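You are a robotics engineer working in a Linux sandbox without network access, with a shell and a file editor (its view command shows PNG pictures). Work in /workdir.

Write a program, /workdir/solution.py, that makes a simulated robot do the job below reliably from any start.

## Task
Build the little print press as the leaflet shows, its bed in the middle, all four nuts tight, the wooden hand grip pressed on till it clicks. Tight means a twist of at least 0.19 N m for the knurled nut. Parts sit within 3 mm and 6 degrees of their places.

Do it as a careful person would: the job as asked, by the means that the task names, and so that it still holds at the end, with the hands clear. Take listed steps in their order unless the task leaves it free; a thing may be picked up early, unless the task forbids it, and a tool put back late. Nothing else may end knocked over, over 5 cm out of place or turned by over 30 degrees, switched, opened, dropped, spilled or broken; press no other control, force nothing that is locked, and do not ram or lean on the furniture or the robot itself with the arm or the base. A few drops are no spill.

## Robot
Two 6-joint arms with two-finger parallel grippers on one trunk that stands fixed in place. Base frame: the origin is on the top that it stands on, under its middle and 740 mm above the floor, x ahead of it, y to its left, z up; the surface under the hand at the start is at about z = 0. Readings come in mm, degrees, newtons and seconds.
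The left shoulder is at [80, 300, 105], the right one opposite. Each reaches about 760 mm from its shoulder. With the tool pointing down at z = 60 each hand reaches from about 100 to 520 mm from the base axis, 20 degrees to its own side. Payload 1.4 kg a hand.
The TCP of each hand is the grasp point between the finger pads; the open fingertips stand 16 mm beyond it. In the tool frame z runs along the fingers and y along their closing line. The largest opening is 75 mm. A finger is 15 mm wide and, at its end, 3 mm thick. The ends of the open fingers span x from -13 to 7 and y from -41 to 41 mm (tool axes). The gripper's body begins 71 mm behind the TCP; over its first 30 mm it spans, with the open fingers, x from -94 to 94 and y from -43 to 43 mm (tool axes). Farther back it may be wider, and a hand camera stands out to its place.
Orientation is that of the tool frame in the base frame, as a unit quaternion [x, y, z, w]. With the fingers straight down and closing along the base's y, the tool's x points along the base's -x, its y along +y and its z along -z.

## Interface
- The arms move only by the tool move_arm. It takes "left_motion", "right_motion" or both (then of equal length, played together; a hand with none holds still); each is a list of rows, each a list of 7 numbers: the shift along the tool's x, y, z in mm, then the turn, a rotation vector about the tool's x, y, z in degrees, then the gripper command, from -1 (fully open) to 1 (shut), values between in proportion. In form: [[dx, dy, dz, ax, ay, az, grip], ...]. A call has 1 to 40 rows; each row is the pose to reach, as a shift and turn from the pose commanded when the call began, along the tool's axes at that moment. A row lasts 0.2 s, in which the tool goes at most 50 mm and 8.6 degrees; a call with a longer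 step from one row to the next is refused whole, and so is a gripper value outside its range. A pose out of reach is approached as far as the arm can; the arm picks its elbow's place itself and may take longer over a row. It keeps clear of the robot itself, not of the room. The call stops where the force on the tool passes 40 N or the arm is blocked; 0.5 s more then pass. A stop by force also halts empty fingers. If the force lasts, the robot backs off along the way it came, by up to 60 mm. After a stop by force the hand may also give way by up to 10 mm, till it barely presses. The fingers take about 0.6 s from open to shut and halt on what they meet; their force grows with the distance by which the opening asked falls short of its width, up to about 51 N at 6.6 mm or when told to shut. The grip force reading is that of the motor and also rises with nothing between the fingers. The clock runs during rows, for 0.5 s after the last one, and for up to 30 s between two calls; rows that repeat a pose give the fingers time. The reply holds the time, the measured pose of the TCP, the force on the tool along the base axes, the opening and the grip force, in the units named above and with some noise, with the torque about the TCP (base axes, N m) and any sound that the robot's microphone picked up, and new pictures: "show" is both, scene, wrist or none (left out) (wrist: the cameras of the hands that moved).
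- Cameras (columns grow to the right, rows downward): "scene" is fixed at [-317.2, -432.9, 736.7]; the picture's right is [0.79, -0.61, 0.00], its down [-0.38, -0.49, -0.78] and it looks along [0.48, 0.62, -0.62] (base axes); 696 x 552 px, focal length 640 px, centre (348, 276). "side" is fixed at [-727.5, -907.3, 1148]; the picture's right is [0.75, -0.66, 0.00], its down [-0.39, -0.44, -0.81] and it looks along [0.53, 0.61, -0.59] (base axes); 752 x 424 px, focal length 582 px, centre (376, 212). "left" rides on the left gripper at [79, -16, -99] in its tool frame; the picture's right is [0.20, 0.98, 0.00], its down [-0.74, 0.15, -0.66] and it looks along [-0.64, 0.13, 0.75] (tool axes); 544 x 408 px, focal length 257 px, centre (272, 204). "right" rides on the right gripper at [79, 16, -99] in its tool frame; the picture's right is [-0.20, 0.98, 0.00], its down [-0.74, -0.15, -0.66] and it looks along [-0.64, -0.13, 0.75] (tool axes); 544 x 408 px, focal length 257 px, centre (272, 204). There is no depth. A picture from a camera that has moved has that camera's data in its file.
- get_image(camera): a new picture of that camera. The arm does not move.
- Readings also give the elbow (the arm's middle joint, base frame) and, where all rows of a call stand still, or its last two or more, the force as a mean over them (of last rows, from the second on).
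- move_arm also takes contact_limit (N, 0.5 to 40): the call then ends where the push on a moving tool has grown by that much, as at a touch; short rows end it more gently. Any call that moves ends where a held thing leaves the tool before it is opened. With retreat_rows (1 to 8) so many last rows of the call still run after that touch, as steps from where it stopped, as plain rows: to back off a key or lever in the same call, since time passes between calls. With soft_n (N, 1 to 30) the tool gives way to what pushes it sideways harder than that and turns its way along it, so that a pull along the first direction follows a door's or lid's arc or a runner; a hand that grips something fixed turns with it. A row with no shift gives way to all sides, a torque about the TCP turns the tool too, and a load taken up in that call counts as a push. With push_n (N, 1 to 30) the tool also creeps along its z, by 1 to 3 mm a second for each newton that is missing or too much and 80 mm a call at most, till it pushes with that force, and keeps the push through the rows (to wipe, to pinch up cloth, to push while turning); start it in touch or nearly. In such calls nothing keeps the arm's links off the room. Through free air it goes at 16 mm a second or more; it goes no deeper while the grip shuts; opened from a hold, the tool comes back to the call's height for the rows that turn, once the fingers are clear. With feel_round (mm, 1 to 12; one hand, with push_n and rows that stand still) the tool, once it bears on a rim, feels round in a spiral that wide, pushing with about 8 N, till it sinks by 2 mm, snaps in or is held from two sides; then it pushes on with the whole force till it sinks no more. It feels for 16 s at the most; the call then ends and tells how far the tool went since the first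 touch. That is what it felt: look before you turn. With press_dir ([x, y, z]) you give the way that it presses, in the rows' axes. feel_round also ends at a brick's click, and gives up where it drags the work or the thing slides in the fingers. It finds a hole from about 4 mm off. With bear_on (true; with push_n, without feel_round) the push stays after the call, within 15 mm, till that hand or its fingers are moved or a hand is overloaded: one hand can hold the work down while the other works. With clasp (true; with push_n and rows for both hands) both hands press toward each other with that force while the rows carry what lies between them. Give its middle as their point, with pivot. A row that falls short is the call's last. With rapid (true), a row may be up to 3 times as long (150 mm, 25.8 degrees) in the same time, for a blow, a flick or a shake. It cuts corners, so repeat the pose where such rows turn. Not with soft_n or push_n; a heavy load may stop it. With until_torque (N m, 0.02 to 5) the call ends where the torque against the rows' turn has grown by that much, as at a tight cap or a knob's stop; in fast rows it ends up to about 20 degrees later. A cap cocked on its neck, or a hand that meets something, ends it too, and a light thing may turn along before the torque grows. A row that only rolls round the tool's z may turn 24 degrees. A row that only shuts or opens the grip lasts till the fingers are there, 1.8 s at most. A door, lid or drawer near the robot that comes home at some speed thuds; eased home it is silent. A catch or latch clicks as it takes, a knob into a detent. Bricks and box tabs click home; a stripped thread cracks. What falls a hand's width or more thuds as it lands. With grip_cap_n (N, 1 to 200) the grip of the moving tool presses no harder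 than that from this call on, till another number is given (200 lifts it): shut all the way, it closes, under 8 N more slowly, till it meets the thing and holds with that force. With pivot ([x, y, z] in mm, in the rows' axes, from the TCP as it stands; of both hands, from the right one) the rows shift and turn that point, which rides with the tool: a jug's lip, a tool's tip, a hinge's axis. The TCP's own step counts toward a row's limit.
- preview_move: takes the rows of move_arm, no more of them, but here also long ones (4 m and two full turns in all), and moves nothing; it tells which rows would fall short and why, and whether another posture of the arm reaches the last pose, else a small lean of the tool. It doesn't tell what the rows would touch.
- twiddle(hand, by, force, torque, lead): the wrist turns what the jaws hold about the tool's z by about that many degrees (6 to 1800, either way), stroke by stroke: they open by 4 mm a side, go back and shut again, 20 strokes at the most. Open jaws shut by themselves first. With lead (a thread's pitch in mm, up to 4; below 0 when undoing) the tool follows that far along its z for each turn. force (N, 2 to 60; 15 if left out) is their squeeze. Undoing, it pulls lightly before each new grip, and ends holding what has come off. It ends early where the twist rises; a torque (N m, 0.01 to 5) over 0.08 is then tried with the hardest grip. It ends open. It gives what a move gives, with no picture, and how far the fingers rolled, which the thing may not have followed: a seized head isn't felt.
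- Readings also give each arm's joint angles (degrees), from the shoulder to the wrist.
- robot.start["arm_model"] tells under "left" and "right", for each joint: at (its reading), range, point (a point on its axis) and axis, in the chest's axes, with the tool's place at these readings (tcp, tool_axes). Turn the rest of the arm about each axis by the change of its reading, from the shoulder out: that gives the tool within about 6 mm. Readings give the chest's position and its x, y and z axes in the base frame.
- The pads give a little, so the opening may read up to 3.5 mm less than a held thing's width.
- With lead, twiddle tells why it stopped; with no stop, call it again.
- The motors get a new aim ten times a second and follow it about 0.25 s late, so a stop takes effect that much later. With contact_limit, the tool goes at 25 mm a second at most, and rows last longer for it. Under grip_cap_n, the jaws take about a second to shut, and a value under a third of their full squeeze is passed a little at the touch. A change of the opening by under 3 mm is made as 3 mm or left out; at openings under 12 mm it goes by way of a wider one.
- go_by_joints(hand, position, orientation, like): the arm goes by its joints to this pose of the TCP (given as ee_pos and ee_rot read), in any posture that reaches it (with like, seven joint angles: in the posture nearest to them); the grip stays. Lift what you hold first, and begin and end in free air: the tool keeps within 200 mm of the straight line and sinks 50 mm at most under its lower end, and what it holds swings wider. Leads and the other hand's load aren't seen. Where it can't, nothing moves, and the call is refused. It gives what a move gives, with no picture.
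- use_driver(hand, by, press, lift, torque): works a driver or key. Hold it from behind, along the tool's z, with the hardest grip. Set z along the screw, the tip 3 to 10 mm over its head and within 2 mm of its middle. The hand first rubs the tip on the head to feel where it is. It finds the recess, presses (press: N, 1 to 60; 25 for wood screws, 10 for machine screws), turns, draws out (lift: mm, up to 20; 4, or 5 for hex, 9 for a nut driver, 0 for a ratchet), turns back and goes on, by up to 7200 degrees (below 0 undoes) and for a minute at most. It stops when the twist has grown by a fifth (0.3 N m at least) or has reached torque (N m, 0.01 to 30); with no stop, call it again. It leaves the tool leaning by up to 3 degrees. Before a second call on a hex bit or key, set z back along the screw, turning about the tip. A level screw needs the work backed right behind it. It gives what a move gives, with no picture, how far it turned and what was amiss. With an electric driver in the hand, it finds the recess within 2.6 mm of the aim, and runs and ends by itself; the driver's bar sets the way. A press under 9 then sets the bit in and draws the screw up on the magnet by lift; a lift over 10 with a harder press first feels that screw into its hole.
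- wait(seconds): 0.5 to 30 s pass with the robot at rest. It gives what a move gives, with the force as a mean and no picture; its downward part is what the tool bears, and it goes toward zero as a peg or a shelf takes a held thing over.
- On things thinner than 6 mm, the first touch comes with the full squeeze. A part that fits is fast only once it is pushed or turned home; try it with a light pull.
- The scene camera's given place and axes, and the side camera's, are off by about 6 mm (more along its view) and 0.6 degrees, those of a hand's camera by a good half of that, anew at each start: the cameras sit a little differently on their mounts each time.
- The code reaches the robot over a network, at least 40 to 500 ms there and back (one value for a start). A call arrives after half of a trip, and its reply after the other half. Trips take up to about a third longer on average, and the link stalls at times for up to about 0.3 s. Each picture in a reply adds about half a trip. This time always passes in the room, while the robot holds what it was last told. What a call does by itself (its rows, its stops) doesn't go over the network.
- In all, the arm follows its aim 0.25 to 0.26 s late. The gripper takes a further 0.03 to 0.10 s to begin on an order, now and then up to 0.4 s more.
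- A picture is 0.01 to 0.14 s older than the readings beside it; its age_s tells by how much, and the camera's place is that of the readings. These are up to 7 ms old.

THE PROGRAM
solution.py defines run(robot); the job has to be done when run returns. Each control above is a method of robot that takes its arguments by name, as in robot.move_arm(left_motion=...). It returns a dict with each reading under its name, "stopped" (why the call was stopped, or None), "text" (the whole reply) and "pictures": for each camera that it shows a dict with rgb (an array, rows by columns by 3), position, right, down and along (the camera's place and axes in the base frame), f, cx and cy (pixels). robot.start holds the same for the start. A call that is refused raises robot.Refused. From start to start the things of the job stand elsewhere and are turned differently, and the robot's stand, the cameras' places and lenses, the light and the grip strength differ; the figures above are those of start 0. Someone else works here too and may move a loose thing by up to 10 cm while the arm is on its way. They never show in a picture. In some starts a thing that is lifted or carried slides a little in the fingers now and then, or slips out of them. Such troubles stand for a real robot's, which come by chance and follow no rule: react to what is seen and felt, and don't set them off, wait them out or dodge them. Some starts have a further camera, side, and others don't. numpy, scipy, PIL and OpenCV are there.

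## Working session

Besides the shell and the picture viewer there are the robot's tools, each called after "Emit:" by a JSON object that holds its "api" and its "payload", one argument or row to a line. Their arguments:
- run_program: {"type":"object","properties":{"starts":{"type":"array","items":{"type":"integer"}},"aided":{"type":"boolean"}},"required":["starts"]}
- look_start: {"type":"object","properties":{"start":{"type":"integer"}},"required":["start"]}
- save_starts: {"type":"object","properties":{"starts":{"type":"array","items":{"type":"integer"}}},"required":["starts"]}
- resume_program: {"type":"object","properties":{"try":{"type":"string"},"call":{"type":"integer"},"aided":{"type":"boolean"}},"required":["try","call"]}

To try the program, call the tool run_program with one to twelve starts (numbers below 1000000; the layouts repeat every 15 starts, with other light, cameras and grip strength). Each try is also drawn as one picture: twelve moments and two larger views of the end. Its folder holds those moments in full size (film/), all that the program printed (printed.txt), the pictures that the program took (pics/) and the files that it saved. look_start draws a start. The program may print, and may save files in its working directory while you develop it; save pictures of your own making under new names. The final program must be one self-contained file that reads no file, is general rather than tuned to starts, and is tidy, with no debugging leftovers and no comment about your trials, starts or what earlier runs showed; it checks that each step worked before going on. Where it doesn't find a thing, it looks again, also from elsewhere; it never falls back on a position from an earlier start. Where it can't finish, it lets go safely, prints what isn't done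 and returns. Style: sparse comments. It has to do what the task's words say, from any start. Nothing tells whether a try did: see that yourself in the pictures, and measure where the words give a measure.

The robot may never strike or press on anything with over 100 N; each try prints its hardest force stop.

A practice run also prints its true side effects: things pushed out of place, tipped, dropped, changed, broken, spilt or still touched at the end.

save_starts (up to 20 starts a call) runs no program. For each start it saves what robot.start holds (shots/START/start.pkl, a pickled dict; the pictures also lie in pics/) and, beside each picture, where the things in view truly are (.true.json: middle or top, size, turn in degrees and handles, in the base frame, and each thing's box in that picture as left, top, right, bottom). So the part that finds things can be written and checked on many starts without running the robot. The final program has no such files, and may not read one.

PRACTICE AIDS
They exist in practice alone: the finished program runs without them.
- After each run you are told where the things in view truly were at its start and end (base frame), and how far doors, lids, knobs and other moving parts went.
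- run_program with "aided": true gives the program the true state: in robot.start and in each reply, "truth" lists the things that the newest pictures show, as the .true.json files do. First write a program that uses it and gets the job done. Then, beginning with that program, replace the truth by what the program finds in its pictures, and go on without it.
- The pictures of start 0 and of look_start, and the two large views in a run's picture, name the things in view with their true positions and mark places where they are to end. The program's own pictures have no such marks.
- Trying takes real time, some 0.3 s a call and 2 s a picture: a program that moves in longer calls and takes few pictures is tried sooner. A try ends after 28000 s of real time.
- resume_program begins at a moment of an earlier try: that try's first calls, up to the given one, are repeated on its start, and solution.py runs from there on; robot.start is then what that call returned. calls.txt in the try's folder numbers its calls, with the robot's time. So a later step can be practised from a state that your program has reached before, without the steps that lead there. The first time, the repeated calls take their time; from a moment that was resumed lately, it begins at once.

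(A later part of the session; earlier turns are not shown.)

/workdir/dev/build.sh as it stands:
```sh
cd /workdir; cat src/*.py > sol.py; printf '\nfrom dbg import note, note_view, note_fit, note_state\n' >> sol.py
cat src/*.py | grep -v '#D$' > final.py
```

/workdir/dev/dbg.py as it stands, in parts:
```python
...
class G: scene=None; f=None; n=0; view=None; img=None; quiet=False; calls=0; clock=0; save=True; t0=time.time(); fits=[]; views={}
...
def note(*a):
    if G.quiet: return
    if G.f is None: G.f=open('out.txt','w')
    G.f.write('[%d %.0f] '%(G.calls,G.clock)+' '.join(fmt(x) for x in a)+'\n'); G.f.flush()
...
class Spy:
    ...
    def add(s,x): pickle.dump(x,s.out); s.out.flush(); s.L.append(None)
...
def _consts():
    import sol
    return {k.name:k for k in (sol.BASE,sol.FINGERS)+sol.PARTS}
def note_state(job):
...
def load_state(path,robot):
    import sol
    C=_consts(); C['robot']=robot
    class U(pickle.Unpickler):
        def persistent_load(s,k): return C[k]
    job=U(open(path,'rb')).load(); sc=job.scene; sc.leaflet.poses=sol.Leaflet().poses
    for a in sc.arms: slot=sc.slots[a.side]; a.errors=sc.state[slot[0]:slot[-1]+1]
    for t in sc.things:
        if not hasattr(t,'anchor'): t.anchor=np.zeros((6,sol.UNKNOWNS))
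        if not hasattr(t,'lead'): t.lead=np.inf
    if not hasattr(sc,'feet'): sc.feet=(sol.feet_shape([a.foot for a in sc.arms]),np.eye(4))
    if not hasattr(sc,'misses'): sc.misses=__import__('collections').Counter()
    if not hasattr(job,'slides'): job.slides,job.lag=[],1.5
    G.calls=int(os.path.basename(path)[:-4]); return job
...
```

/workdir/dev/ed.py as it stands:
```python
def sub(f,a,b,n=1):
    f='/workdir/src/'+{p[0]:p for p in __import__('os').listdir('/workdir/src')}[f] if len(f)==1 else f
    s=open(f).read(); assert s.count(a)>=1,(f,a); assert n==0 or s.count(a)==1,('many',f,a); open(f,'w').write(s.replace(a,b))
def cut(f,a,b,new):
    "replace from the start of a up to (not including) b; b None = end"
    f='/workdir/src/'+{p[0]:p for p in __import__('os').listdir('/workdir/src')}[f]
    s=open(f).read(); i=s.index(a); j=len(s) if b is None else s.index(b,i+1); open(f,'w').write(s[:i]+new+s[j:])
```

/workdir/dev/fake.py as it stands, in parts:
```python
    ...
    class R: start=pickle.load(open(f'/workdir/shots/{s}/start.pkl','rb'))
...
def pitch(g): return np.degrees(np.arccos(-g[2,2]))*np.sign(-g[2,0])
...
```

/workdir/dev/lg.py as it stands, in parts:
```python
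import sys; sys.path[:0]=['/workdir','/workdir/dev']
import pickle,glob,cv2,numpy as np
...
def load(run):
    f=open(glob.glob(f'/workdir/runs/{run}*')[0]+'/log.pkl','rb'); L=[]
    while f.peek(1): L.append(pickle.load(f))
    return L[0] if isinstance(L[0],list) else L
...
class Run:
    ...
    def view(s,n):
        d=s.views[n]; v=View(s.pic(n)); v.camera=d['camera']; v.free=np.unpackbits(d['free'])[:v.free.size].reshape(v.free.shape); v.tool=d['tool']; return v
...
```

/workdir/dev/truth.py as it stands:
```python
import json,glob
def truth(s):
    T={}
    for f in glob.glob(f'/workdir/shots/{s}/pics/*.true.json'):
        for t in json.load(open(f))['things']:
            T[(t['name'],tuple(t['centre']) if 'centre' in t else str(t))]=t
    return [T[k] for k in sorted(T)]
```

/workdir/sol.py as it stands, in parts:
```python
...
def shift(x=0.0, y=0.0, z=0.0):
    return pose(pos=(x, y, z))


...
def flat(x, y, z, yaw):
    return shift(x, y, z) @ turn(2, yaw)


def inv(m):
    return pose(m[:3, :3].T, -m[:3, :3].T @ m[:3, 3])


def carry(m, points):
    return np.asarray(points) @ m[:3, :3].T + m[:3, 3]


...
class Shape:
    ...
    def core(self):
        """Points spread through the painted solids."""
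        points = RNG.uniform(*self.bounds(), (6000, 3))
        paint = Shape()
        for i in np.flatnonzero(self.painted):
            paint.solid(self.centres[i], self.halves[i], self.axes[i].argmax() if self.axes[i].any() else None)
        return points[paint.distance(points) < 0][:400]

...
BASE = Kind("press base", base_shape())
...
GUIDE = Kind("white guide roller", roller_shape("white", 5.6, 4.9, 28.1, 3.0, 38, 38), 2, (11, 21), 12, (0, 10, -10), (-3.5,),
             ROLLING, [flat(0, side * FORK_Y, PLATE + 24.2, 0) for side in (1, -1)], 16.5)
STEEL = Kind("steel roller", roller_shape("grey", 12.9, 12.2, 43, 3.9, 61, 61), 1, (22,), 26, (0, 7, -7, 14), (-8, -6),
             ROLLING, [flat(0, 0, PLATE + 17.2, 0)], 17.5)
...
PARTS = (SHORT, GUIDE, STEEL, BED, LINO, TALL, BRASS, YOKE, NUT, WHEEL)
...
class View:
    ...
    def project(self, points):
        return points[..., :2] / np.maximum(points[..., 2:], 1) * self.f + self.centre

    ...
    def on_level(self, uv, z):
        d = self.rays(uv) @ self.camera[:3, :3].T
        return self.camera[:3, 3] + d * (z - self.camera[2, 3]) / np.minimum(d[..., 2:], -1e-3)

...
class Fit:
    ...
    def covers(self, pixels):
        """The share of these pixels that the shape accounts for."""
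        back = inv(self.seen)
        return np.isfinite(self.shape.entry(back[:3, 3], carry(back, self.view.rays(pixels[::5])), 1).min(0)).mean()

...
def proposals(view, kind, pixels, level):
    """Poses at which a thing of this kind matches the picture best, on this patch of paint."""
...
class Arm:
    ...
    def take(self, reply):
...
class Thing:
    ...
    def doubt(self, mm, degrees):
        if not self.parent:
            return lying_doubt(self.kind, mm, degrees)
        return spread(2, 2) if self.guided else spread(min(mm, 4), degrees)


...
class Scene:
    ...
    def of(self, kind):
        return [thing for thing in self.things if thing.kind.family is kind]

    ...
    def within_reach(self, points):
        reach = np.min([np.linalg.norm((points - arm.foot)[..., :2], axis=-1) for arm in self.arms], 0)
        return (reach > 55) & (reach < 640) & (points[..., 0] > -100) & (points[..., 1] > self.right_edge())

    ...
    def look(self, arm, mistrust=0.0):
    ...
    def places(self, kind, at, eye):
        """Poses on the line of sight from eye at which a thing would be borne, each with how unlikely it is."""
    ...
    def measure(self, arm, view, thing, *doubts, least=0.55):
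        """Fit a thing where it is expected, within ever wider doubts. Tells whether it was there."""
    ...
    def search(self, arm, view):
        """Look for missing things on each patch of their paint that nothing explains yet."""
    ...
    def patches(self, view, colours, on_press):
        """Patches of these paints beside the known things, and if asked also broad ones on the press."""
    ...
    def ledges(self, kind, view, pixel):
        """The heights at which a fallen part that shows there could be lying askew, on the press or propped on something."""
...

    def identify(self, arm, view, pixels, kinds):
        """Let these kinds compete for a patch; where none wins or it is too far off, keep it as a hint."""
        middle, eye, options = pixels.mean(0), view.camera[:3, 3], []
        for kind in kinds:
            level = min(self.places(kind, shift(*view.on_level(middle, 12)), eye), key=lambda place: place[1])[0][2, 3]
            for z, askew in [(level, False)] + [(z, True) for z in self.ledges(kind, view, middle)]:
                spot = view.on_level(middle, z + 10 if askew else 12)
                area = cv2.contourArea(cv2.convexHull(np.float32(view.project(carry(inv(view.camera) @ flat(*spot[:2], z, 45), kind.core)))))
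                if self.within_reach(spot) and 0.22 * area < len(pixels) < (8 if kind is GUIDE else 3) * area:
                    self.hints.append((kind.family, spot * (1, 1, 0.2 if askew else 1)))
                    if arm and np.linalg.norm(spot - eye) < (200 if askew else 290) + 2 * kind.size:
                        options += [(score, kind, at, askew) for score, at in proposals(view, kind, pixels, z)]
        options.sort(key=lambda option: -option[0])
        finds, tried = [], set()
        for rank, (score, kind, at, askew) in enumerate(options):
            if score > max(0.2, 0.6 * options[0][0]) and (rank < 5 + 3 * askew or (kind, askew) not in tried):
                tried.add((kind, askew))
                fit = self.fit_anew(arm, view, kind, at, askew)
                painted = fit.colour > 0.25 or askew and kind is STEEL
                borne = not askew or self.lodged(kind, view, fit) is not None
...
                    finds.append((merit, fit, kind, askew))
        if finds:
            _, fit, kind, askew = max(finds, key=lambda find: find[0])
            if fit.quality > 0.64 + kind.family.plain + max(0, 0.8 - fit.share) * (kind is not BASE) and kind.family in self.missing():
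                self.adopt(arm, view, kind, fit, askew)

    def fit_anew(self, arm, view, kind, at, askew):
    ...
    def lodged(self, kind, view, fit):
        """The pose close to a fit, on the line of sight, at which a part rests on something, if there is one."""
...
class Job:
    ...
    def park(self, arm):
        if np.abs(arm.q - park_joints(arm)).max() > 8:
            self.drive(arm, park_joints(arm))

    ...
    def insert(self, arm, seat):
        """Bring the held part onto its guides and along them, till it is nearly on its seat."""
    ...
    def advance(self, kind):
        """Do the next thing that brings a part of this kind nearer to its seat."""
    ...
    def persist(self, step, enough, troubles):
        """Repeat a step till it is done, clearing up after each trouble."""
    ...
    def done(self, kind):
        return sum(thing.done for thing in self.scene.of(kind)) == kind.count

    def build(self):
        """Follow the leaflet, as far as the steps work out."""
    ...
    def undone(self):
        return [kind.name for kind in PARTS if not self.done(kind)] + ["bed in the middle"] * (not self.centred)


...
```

View /workdir/v/a.png

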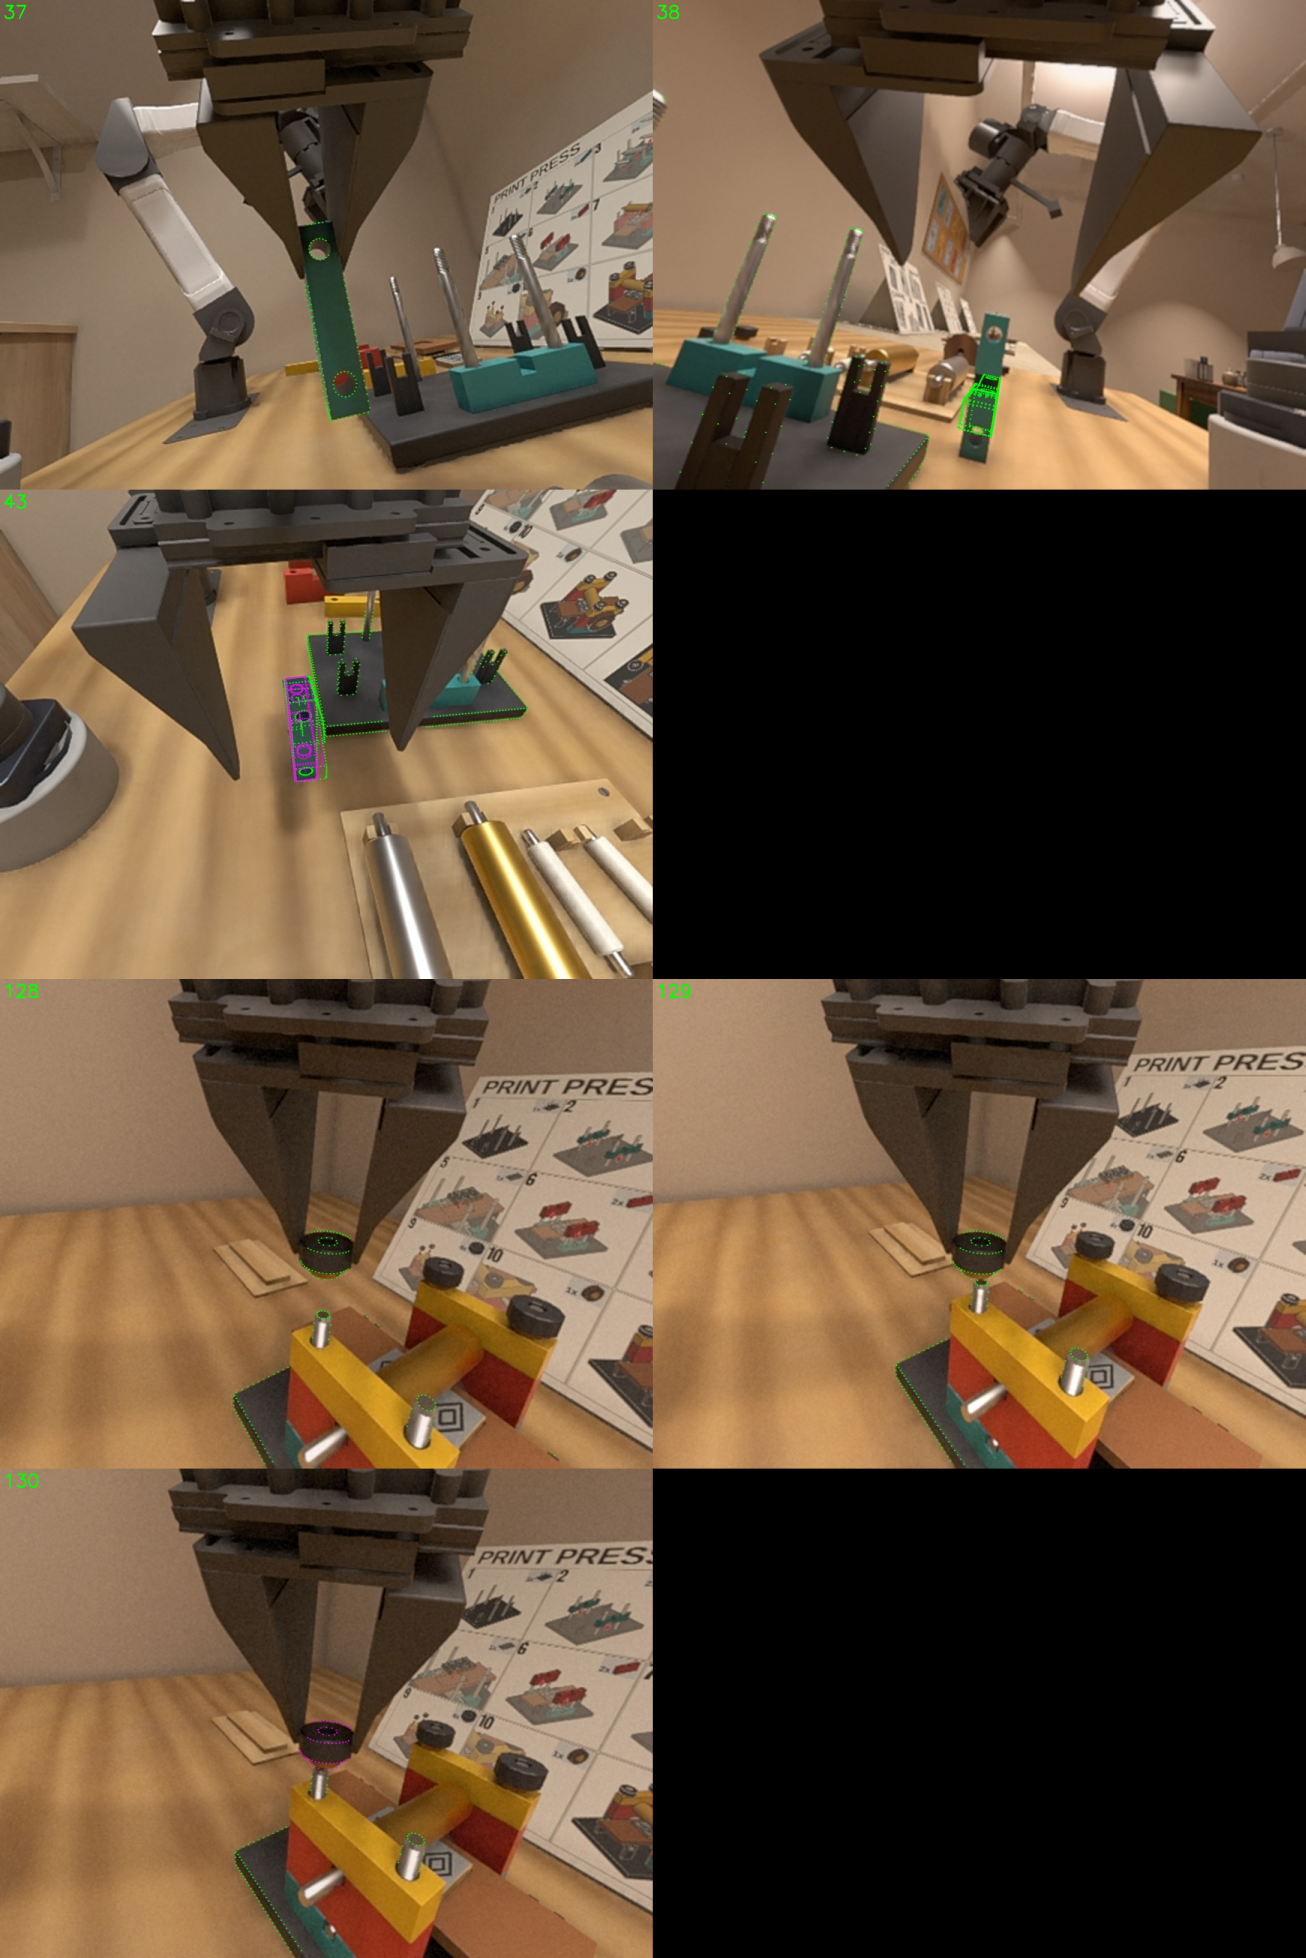

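```bash
cd /workdir; cat > /tmp/e5.py <<'EOF'
import sys; sys.path.insert(0,'/workdir/dev')
from ed import *
cut('f','    def identify(','        if finds:\n','''    def candidates(self, arm, view, pixels, kinds):
        """What a patch may be, in which pose, and whether askew. Each kind that fits its size is also kept as a hint."""
        middle, eye, options = pixels.mean(0), view.camera[:3, 3], []
        for kind in kinds:
            level = min(self.places(kind, shift(*view.on_level(middle, 12)), eye), key=lambda place: place[1])[0][2, 3]
            for z, askew in [(level, False)] + [(z, True) for z in self.ledges(kind, view, middle)]:
                spot = view.on_level(middle, z + 10 if askew else 12)
                area = cv2.contourArea(cv2.convexHull(np.float32(view.project(carry(inv(view.camera) @ flat(*spot[:2], z, 45), kind.core)))))
                if self.within_reach(spot) and 0.22 * area < len(pixels) < (8 if kind is GUIDE else 3) * area:
                    self.hints.append((kind.family, spot * (1, 1, 0.2 if askew else 1)))
                    if arm and np.linalg.norm(spot - eye) < (200 if askew else 290) + 2 * kind.size:
                        options += [(score, kind, at, askew) for score, at in proposals(view, kind, pixels, z)]
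        options.sort(key=lambda option: -option[0])
        tried = set()
        for rank, (score, kind, at, askew) in enumerate(options):
            if score > max(0.2, 0.6 * options[0][0]) and (rank < 5 + 3 * askew or (kind, askew) not in tried):
                tried.add((kind, askew))
                yield kind, at, askew
        for thing in self.things:
            if arm and not thing.sure and thing.kind in kinds and thing.kind.family in self.fallen:
                centre = view.project(carry(inv(view.camera) @ thing.at, thing.kind.core.mean(0)))
                if np.all((pixels.min(0) < centre) & (centre < pixels.max(0))):
                    yield thing.kind, thing.at, bool(thing.parent)

    def identify(self, arm, view, pixels, kinds):
        """Let these kinds compete for a patch."""
        finds = []
        for kind, at, askew in self.candidates(arm, view, pixels, kinds):
            fit = self.fit_anew(arm, view, kind, at, askew)
            painted = fit.colour > 0.25 or askew and kind is STEEL
            borne = not askew or self.lodged(kind, view, fit) is not None
            if painted and borne and fit.share > (0.6 if kind is not BASE else 0.33 if self.base else 0.45):
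                merit = fit.merit() + 0.2 * fit.covers(pixels) - 0.02 * (kind.count == 0) - 0.04 * askew - 0.08 * self.misses[kind]
                finds.append((merit, fit, kind, askew))
''')
EOF
python /tmp/e5.py; sh dev/build.sh; cat > /tmp/t10.py <<'EOF'
import sys; sys.path[:0]=['/workdir','/workdir/dev']
from lg import *
import dbg,sol
class Fake:
    def __init__(s,L): s.L=L; s.start=L[0][2]; s.i=0
    def wait(s,**k): return s.L[s.i-1][2]
    def get_image(s,**k): return s.L[s.i][2]
run='042_start80'; L=load(run); R=Fake(L); import os; os.chdir('/workdir/v')
dbg.G.spy=R; dbg.G.f=sys.stdout; dbg.G.save=False
job=dbg.load_state(f'/workdir/runs/{run}/states/229.pkl',R); sc=job.scene
R.i=235; arm=sc.arms[0]; sc.arms[1].take(L[234][2]); v=sc.look(arm)
t=[t for t in sc.of(sol.SHORT) if not t.done][0]; t.sure=False; sc.search(arm,v)
EOF
python /tmp/t10.py | grep -v learn | cut -c1-140; echo /workdir/runs/042_start110/states/408.pkl > dev/resume.txt; (timeout 550 python dev/fake.py 0 1 2 4 5 6 7 2>&1 | grep -o "^[0-9]* \|bed[LR] [^|]*" | tr '\n' ' ' &  timeout 550 python dev/fake.py 8 9 10 11 12 13 14 2>&1 | grep -o "^[0-9]* \|bed[LR] [^|]*" | tr '\n' ' ' > /tmp/o2; wait; cat /tmp/o2)
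```

```text
0  bedL 5.0/-20  1  bedR 4.4/40  2  bedL 4.7/-20  4  bedL 4.4/40  5  bedL 4.4/40  6  bedL 5.9/22  7  bedL 3.7/-20  8  bedL 4.1/-20  9  bedL 5.8/22  10  bedR 5.2/30  11  bedL 4.4/40  12  bedL 5.1/-20  13  bedL 4.5/-20  14  bedR 4.4/40  
```

```bash
cd /workdir; sed -i 's/dbg.G.save=False/dbg.G.save=False; dbg.G.quiet=False/' /tmp/t10.py; python /tmp/t10.py | grep -v learn | cut -c1-140; cat dev/fake.py | tail -30
```

```text
[229 0] view 1 left tcp [192.2   81.19 103.61] gap 74.50 q [-34. -38.  63.  16. -48.  33.]
[229 0]    measure press base q 0.82 c 0.47 s 0.31 [299.7  97.4   0.9] yaw 89.6 far 176
[229 0]    anew short bearing block q 0.76 c 0.80 s 1.00 [189.8 -65.    3.9] yaw -89.5 far 277
[229 0]    anew* short bearing block q 0.76 c 0.81 s 1.00 [189.8 -66.7   2.2] yaw -89.5 far 279
[229 0]    anew short bearing block q 0.74 c 0.78 s 1.00 [189.7 -60.3   4.5] yaw 90.5 far 272
[229 0]    anew* short bearing block q 0.82 c 0.87 s 1.00 [189.9 -96.1  -1.1] yaw 90.5 far 308
[229 0]    anew* short bearing block q 0.89 c 0.36 s 1.00 [186.5 -31.4   5.9] yaw 90.4 far 244
[229 0]    anew* short bearing block q 0.86 c 0.33 s 1.00 [186.5 -31.5   5.9] yaw 90.4 far 244
[229 0]    anew short bearing block q 0.67 c 0.59 s 1.00 [186.8 -75.9   4.9] yaw 90.5 far 287
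[229 0]    anew short bearing block q 0.61 c 0.73 s 1.00 [186.5 -33.8   5.1] yaw 90.4 far 246
[229 0]    lead 2.77 7.26
[229 0] found short bearing block [190.21 -67.11   0.13] -89.57 tumbled 
def pitch(g): return np.degrees(np.arccos(-g[2,2]))*np.sign(-g[2,0])
if __name__=='__main__':
  for s in map(int,sys.argv[1:]):
    job=setup(s); sc=job.scene; out=[]; t0=time.time()
    for kind in PARTS:
        n=0
        while sum(t.done for t in sc.of(kind))<kind.count and n<kind.count*3:
            n+=1
            if kind is BRASS and n==1: job.seats[BRASS]=axle_sides(sc); out.append('sides%d'%len(job.seats[BRASS]))
            for pinch in range(3):
                ts=[t for t in sc.of(kind) if not t.done]; m=plan(sc,ts,seat_goals(sc,ts,job.seats[kind],pinch),pinch)
                if m: break
            if pinch: out.append('pinch%d'%pinch)
            if m is None:
                out.append(kind.name[:5]+':NONE')
                for t,se in zip([t for t in sc.of(kind) if not t.done],job.seats[kind]): t.local,t.parent,t.done=se,sc.base,True
                break
            arm,th=m.source.arm,m.source.thing; seat=m.goal.seat is not None
            q0=joints(arm.foot,th.at@m.take@m.grip@shift(z=-m.source.standoff)); r0=next(sc.room(arm).routes(park_joints(arm),q0,arm.hand(75)),None)
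            q1=joints(arm.foot,shift(z=LIFT)@th.at@m.take@m.grip)
            th.local,th.parent,arm.load=inv(m.grip),arm,th
            way,rise=way_in(kind,m.goal.seat) if seat else (UP,LIFT)
            q2=joints(arm.foot,shift(*(sc.base.at[:3,:3]@way*rise))@m.goal.at@m.put@m.grip); r1=next(sc.room(arm).routes(q1,q2,arm.hand(kind.width)),None); arm.load=None
            if seat:
                th.local,th.parent,th.done=m.goal.seat,sc.base,True
                job.seats[kind]=[x for x in job.seats[kind] if x is not m.goal.seat]
                if kind is BRASS: job.seats[WHEEL]=[x for x in WHEEL.seats if x[0,0]*m.goal.seat[0,0]>0]
            else: th.local,th.parent=m.goal.at,None
            out.append(f"{kind.name[:4]}{arm.side[0].upper()}{'' if seat else '>T'} {m.cost:.1f}/{pitch(m.grip):.0f}"+(lambda g:' g%.0f'%g if g<12 else '')(min(guard_gap(arm.foot,joints(arm.foot,m.source.at@m.take@m.grip@shift(z=-d)),hand_balls(arm.sign,gap).guards) for d,gap in ((0,m.source.opening),(30,m.source.opening),(m.source.standoff,75))))+('!r0' if r0 is None else '')+('!r1' if r1 is None else ''))
    print(s,'%.0fs'%(time.time()-t0),' | '.join(out),flush=True)
```

```bash
cd /workdir; cat >> /tmp/t10.py <<'EOF'
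job=dbg.load_state(f'/workdir/runs/{run}/states/229.pkl',R); sc=job.scene
R.i=235; arm=sc.arms[0]; sc.arms[1].take(L[234][2]); v=sc.look(arm)
t=[t for t in sc.of(sol.SHORT) if not t.done][0]; t.sure=False
print(t.at, t.kind is sol.SHORT.tumbles[1], v.project(sol.carry(sol.inv(v.camera)@t.at,t.kind.core.mean(0))))
for p in sc.patches(v,('teal',),True): print(len(p),p.min(0),p.max(0))
f=sc.fit_anew(arm,v,t.kind,t.at,False)
sc.measure(arm,v,t,t.doubt(4,4))
EOF
python /tmp/t10.py | tail -14 | cut -c1-140
```

```text
[229 0]    lead 2.77 7.26
[229 0] found short bearing block [190.21 -67.11   0.13] -89.57 tumbled 
[229 0] view 2 left tcp [192.2   81.19 103.61] gap 74.50 q [-34. -38.  63.  16. -48.  33.]
[[  0.    -1.     0.   190.  ]
 [  1.     0.     0.     2.86]
 [  0.     0.     1.     0.  ]
 [  0.     0.     0.     1.  ]] False [269.34  87.3 ]
659 [249  92] [273 146]
658 [259  50] [282  87]
236 [267  26] [286  43]
[229 0]    anew short bearing block q 0.91 c 0.77 s 1.00 [187.4  -3.4   0.5] yaw 90.1 far 218
[229 0]    measure short bearing block q 0.91 c 0.77 s 1.00 [187.4  -3.4   0.6] yaw 90.1 far 218
[229 0]    learn short bearing block d [-6.26  2.61  0.6 ] [-0.38  0.05  0.15] strain 2.8
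[229 0]    lead 8.65 14.36
```

```bash
cd /workdir; cat > /tmp/e6.py <<'EOF'
import sys; sys.path.insert(0,'/workdir/dev')
from ed import *
sub('f','''                centre = view.project(carry(inv(view.camera) @ thing.at, thing.kind.core.mean(0)))
                if np.all((pixels.min(0) < centre) & (centre < pixels.max(0))):
''','''                uv = view.project(carry(inv(view.camera) @ thing.at, thing.kind.core))
                if np.all((uv.min(0) - 8 < middle) & (middle < uv.max(0) + 8)):
''')
sub('/workdir/dev/dbg.py','''    return {k.name:k for k in (sol.BASE,sol.FINGERS)+sol.PARTS}''','''    return {**{k.name:k for k in (sol.BASE,sol.FINGERS)+sol.PARTS},**{k.name+str(i):t for k in sol.PARTS for i,t in enumerate(k.tumbles)}}''')
sub('/workdir/dev/dbg.py','''        if not hasattr(t,'lead')''','''        t.kind=next((k for k in t.kind.family.tumbles if np.allclose(k.frame,t.kind.frame)),t.kind)
        if not hasattr(t,'lead')''')
sub('/workdir/dev/fake.py','''{pitch(m.grip):.0f}"''','''{pitch(m.grip):.0f}/{m.grip[0,3]:.0f}"''')
EOF
python /tmp/e6.py; sh dev/build.sh; python /tmp/t10.py | grep -E "found|anew" | cut -c1-140 | head -12; (timeout 550 python dev/fake.py 0 1 2 4 5 6 7 2>&1 | grep -o "^[0-9]* \|bed[LR] [^|]*" | tr '\n' ' ' &  timeout 550 python dev/fake.py 3 8 9 10 11 12 13 14 2>&1 | grep -o "^[0-9]* \|bed[LR] [^|]*" | tr '\n' ' ' > /tmp/o2; wait; cat /tmp/o2); grep -h "PLAN bed" runs/041_*/out.txt | awk '{print $4,$5,$6,$7}' | head -0; grep -h "PLAN bed" runs/041_*/out.txt | sed 's/.*grip//' 
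```

```text
[229 0]    anew short bearing block q 0.76 c 0.80 s 1.00 [189.8 -65.    3.9] yaw -89.5 far 277
[229 0]    anew* short bearing block q 0.76 c 0.81 s 1.00 [189.8 -66.7   2.2] yaw -89.5 far 279
[229 0]    anew short bearing block q 0.74 c 0.78 s 1.00 [189.7 -60.3   4.5] yaw 90.5 far 272
[229 0]    anew* short bearing block q 0.82 c 0.87 s 1.00 [189.9 -96.1  -1.1] yaw 90.5 far 308
[229 0]    anew* short bearing block q 0.89 c 0.36 s 1.00 [186.5 -31.4   5.9] yaw 90.4 far 244
[229 0]    anew* short bearing block q 0.86 c 0.33 s 1.00 [186.5 -31.5   5.9] yaw 90.4 far 244
[229 0]    anew short bearing block q 0.67 c 0.59 s 1.00 [186.8 -75.9   4.9] yaw 90.5 far 287
[229 0]    anew short bearing block q 0.61 c 0.73 s 1.00 [186.5 -33.8   5.1] yaw 90.4 far 246
[229 0]    anew short bearing block q 0.90 c 0.77 s 1.00 [186.3  -2.6  -0.8] yaw 90.2 far 218
[229 0] found short bearing block [186.22  -2.69  -0.05] 90.26 tumbled 
[229 0]    anew short bearing block q 0.90 c 0.77 s 1.00 [187.4  -3.4   0.5] yaw 90.1 far 218
0  bedL 5.0/-20/33  1  bedR 4.4/40/-48  2  bedL 4.7/-20/33  4  bedL 4.4/40/-48  5  bedL 4.4/40/-48  6  bedL 5.9/22/-52  7  bedL 3.7/-20/33  3  bedL 5.1/-20/33  8  bedL 4.1/-20/33  9  bedL 5.8/22/-52  10  bedR 5.2/30/-47  11  bedL 4.4/40/-48  12  bedL 5.1/-20/33  13  bedL 4.5/-20/33  14  bedR 4.4/40/-48   [33.42  0.   14.25] -20.00 True 0 0
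 [33.42  0.   14.25] -20.00 True 0 0
 [-51.75   0.    19.64] 22.00 True 0 0
 [-47.     0.    19.61] 30.00 True 0 0
 [33.42  0.   14.25] -20.00 True 0 0
 [33.42  0.   14.25] -20.00 True 0 0
 [33.42  0.   14.25] -20.00 True 0 0
 [-48.43   0.    14.58] 40.00 True 0 0
 [-48.43   0.    14.58] 40.00 True 0 0
 [33.42  0.   14.25] -20.00 True 0 0
 [33.42  0.   14.25] -20.00 True 0 0
```

```bash
cd /workdir; cat > dev/exp.py <<'EOF'
import dbg,sol
from dbg import note
from sol import *
def fresh(spy): sol.run(spy)
def resumed(job):
    import os
    if os.path.exists('/workdir/dev/upto.txt'): sol.PARTS=sol.PARTS; last=open('/workdir/dev/upto.txt').read().strip()
    else: last=None
    if last:
        for kind in PARTS:
            job.persist(lambda: job.advance(kind), lambda: job.done(kind), 7 + 2 * kind.count)
            if kind.name==last or not job.done(kind): break
    else: job.build()
    note('LEFT',job.undone()); print(job.undone())
    for arm in job.scene.arms: job.park(arm)
EOF
echo "bed" > dev/upto.txt; cat dev/resume.txt
```

```text
/workdir/runs/042_start110/states/408.pkl
```

Emit:
{"api": "resume_program", "payload": {
  "try": "042_start110",
  "call": 408,
  "aided": true
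}}

```text
start 110: the program ran to its end; ended at 947 s after 86 calls; force stops 0; side effects: none; picture: runs/043_start110/film.png
truly, at the start (base frame, mm): press base middle [295.0, 100.0, 55.0], turned -90.0 degrees; short bearing block middle [385.0, -18.0, 11.0], turned 68.0 degrees; short bearing block middle [95.0, 426.0, 11.0], turned -103.0 degrees; tall bearing block middle [228.0, 282.0, 19.0], turned -84.0 degrees; tall bearing block middle [239.0, 397.0, 19.0], turned 98.0 degrees; yoke middle [275.0, 235.0, 10.0], turned -96.0 degrees; yoke middle [166.0, 526.0, 10.0], turned 59.0 degrees; plain steel roller middle [225.0, -115.0, 22.0], turned 90.0 degrees; brass drive roller middle [285.0, -125.0, 22.0], turned 90.0 degrees; white guide roller middle [323.0, -110.0, 11.0], turned 96.0 degrees; white guide roller middle [363.0, -112.0, 11.0], turned -175.0 degrees; press bed middle [370.0, 410.0, 17.0], turned 0.0 degrees; lino block middle [359.0, 262.0, 4.0], turned 176.0 degrees; knurled nut middle [321.0, -261.0, 8.0], turned 162.0 degrees; knurled nut middle [474.0, -99.0, 8.0], turned -21.0 degrees; knurled nut middle [179.0, -348.0, 8.0], turned -96.0 degrees
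truly, at the end (base frame, mm): press base middle [295.0, 100.0, 55.0], turned -90.0 degrees; short bearing block middle [295.0, 153.0, 25.0], turned 90.0 degrees; short bearing block middle [295.0, 48.0, 25.0], turned -90.0 degrees; tall bearing block middle [228.0, 282.0, 19.0], turned -84.0 degrees; tall bearing block middle [239.0, 397.0, 19.0], turned 98.0 degrees; yoke middle [275.0, 235.0, 10.0], turned -96.0 degrees; yoke middle [166.0, 526.0, 10.0], turned 59.0 degrees; plain steel roller middle [295.0, 101.0, 31.0], turned -113.0 degrees; brass drive roller middle [285.0, -125.0, 22.0], turned 90.0 degrees; white guide roller middle [360.0, 100.0, 38.0], turned 0.0 degrees; white guide roller middle [231.0, 100.0, 38.0], turned 180.0 degrees; press bed middle [297.0, 101.0, 48.0], turned 90.0 degrees; lino block middle [359.0, 262.0, 4.0], turned 176.0 degrees; knurled nut middle [321.0, -261.0, 8.0], turned 162.0 degrees; knurled nut middle [474.0, -99.0, 8.0], turned -21.0 degrees; knurled nut middle [179.0, -348.0, 8.0], turned -96.0 degrees
Trouble: the fingers missed the bed.
['lino block', 'tall bearing block', 'brass roller', 'yoke', 'nut', 'hand grip', 'bed in the middle']
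```

```bash
cd /workdir; grep -E "TROUBLE|PLAN|found|GRIP|stop|inspect|down" runs/043_start110/out.txt | cut -c1-200
```

```text
[408 0] PLAN bed left cost 8.80 from [414.37 382.78   5.22] to [298.04  98.47  43.85] grip [-51.75   0.    19.64] 22.00 True 1 0
[412 754] found bed [416.55 383.25   2.31] -90.51  [-0.   -0.15  0.99]
[412 754] PLAN bed left cost 10.15 from [416.55 383.25   2.31] to [160.  60.   0.] grip [-72.59   0.    19.4 ] 15.00 False 1 0
[423 783]   stop left stopped in row 4 (left hand): the force on the tool changed by as much as was asked; the commanded pose now lies on the row's line, as far along as the tool got [-0.9 -0.5 -0.3] 
[426 787] GRIP bed gap 0.00 off [ 1.7   0.72 -0.65]
[428 790] TROUBLE the fingers missed the bed
[428 790] PLAN bed left cost 11.24 from [417.05 384.53   3.64] to [160. 150.   0.] grip [71.74  0.   18.63] -10.00 False 1 0
[432 811] found bed [436.37 377.13   0.95] 79.25  [-0.    0.11  0.99]
[432 811] PLAN bed left cost 9.42 from [436.37 377.13   0.95] to [160. 120.   0.] grip [68.61  0.   18.89] 8.00 False 2 0
[446 852] GRIP bed gap 55.20 off [-0.93  0.67  0.56]
[454 871]   stop left stopped in row 2 (left hand): the force on the tool changed by as much as was asked; the commanded pose now lies on the row's line, as far along as the tool got [ 0.1 -0.9  1.8] 
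[457 876] PLAN bed right cost 6.17 from [158.65 119.71   0.  ] to [297.69  98.76  44.11] grip [-48.43   0.    19.08] 40.00 True 0 0
[473 906] GRIP bed gap 55.40 off [-1.67 -0.46  0.05]
[484 929]   stop right stopped in row 5 (right hand): the force on the tool changed by as much as was asked; the commanded pose now lies on the row's line, as far along as the tool got [-0.1  0.   1.5
[485 930]   stop right stopped in row 2 (right hand): the force on the tool changed by as much as was asked; the commanded pose now lies on the row's line, as far along as the tool got [-0.4  0.3  0.8
[487 932] down bed 0.59 [1.46 0.51 0.61] [ 0.5 -2.9  0.6] 0.20
[492 941] inspect bed True [-0.83 -0.56  0.69] [0.83 0.59 0.72] 0.27
```

```bash
cd /workdir; echo 0.13 > dev/drops.txt; rm dev/upto.txt; cp -r src src_044
```

```text
(no output)
```

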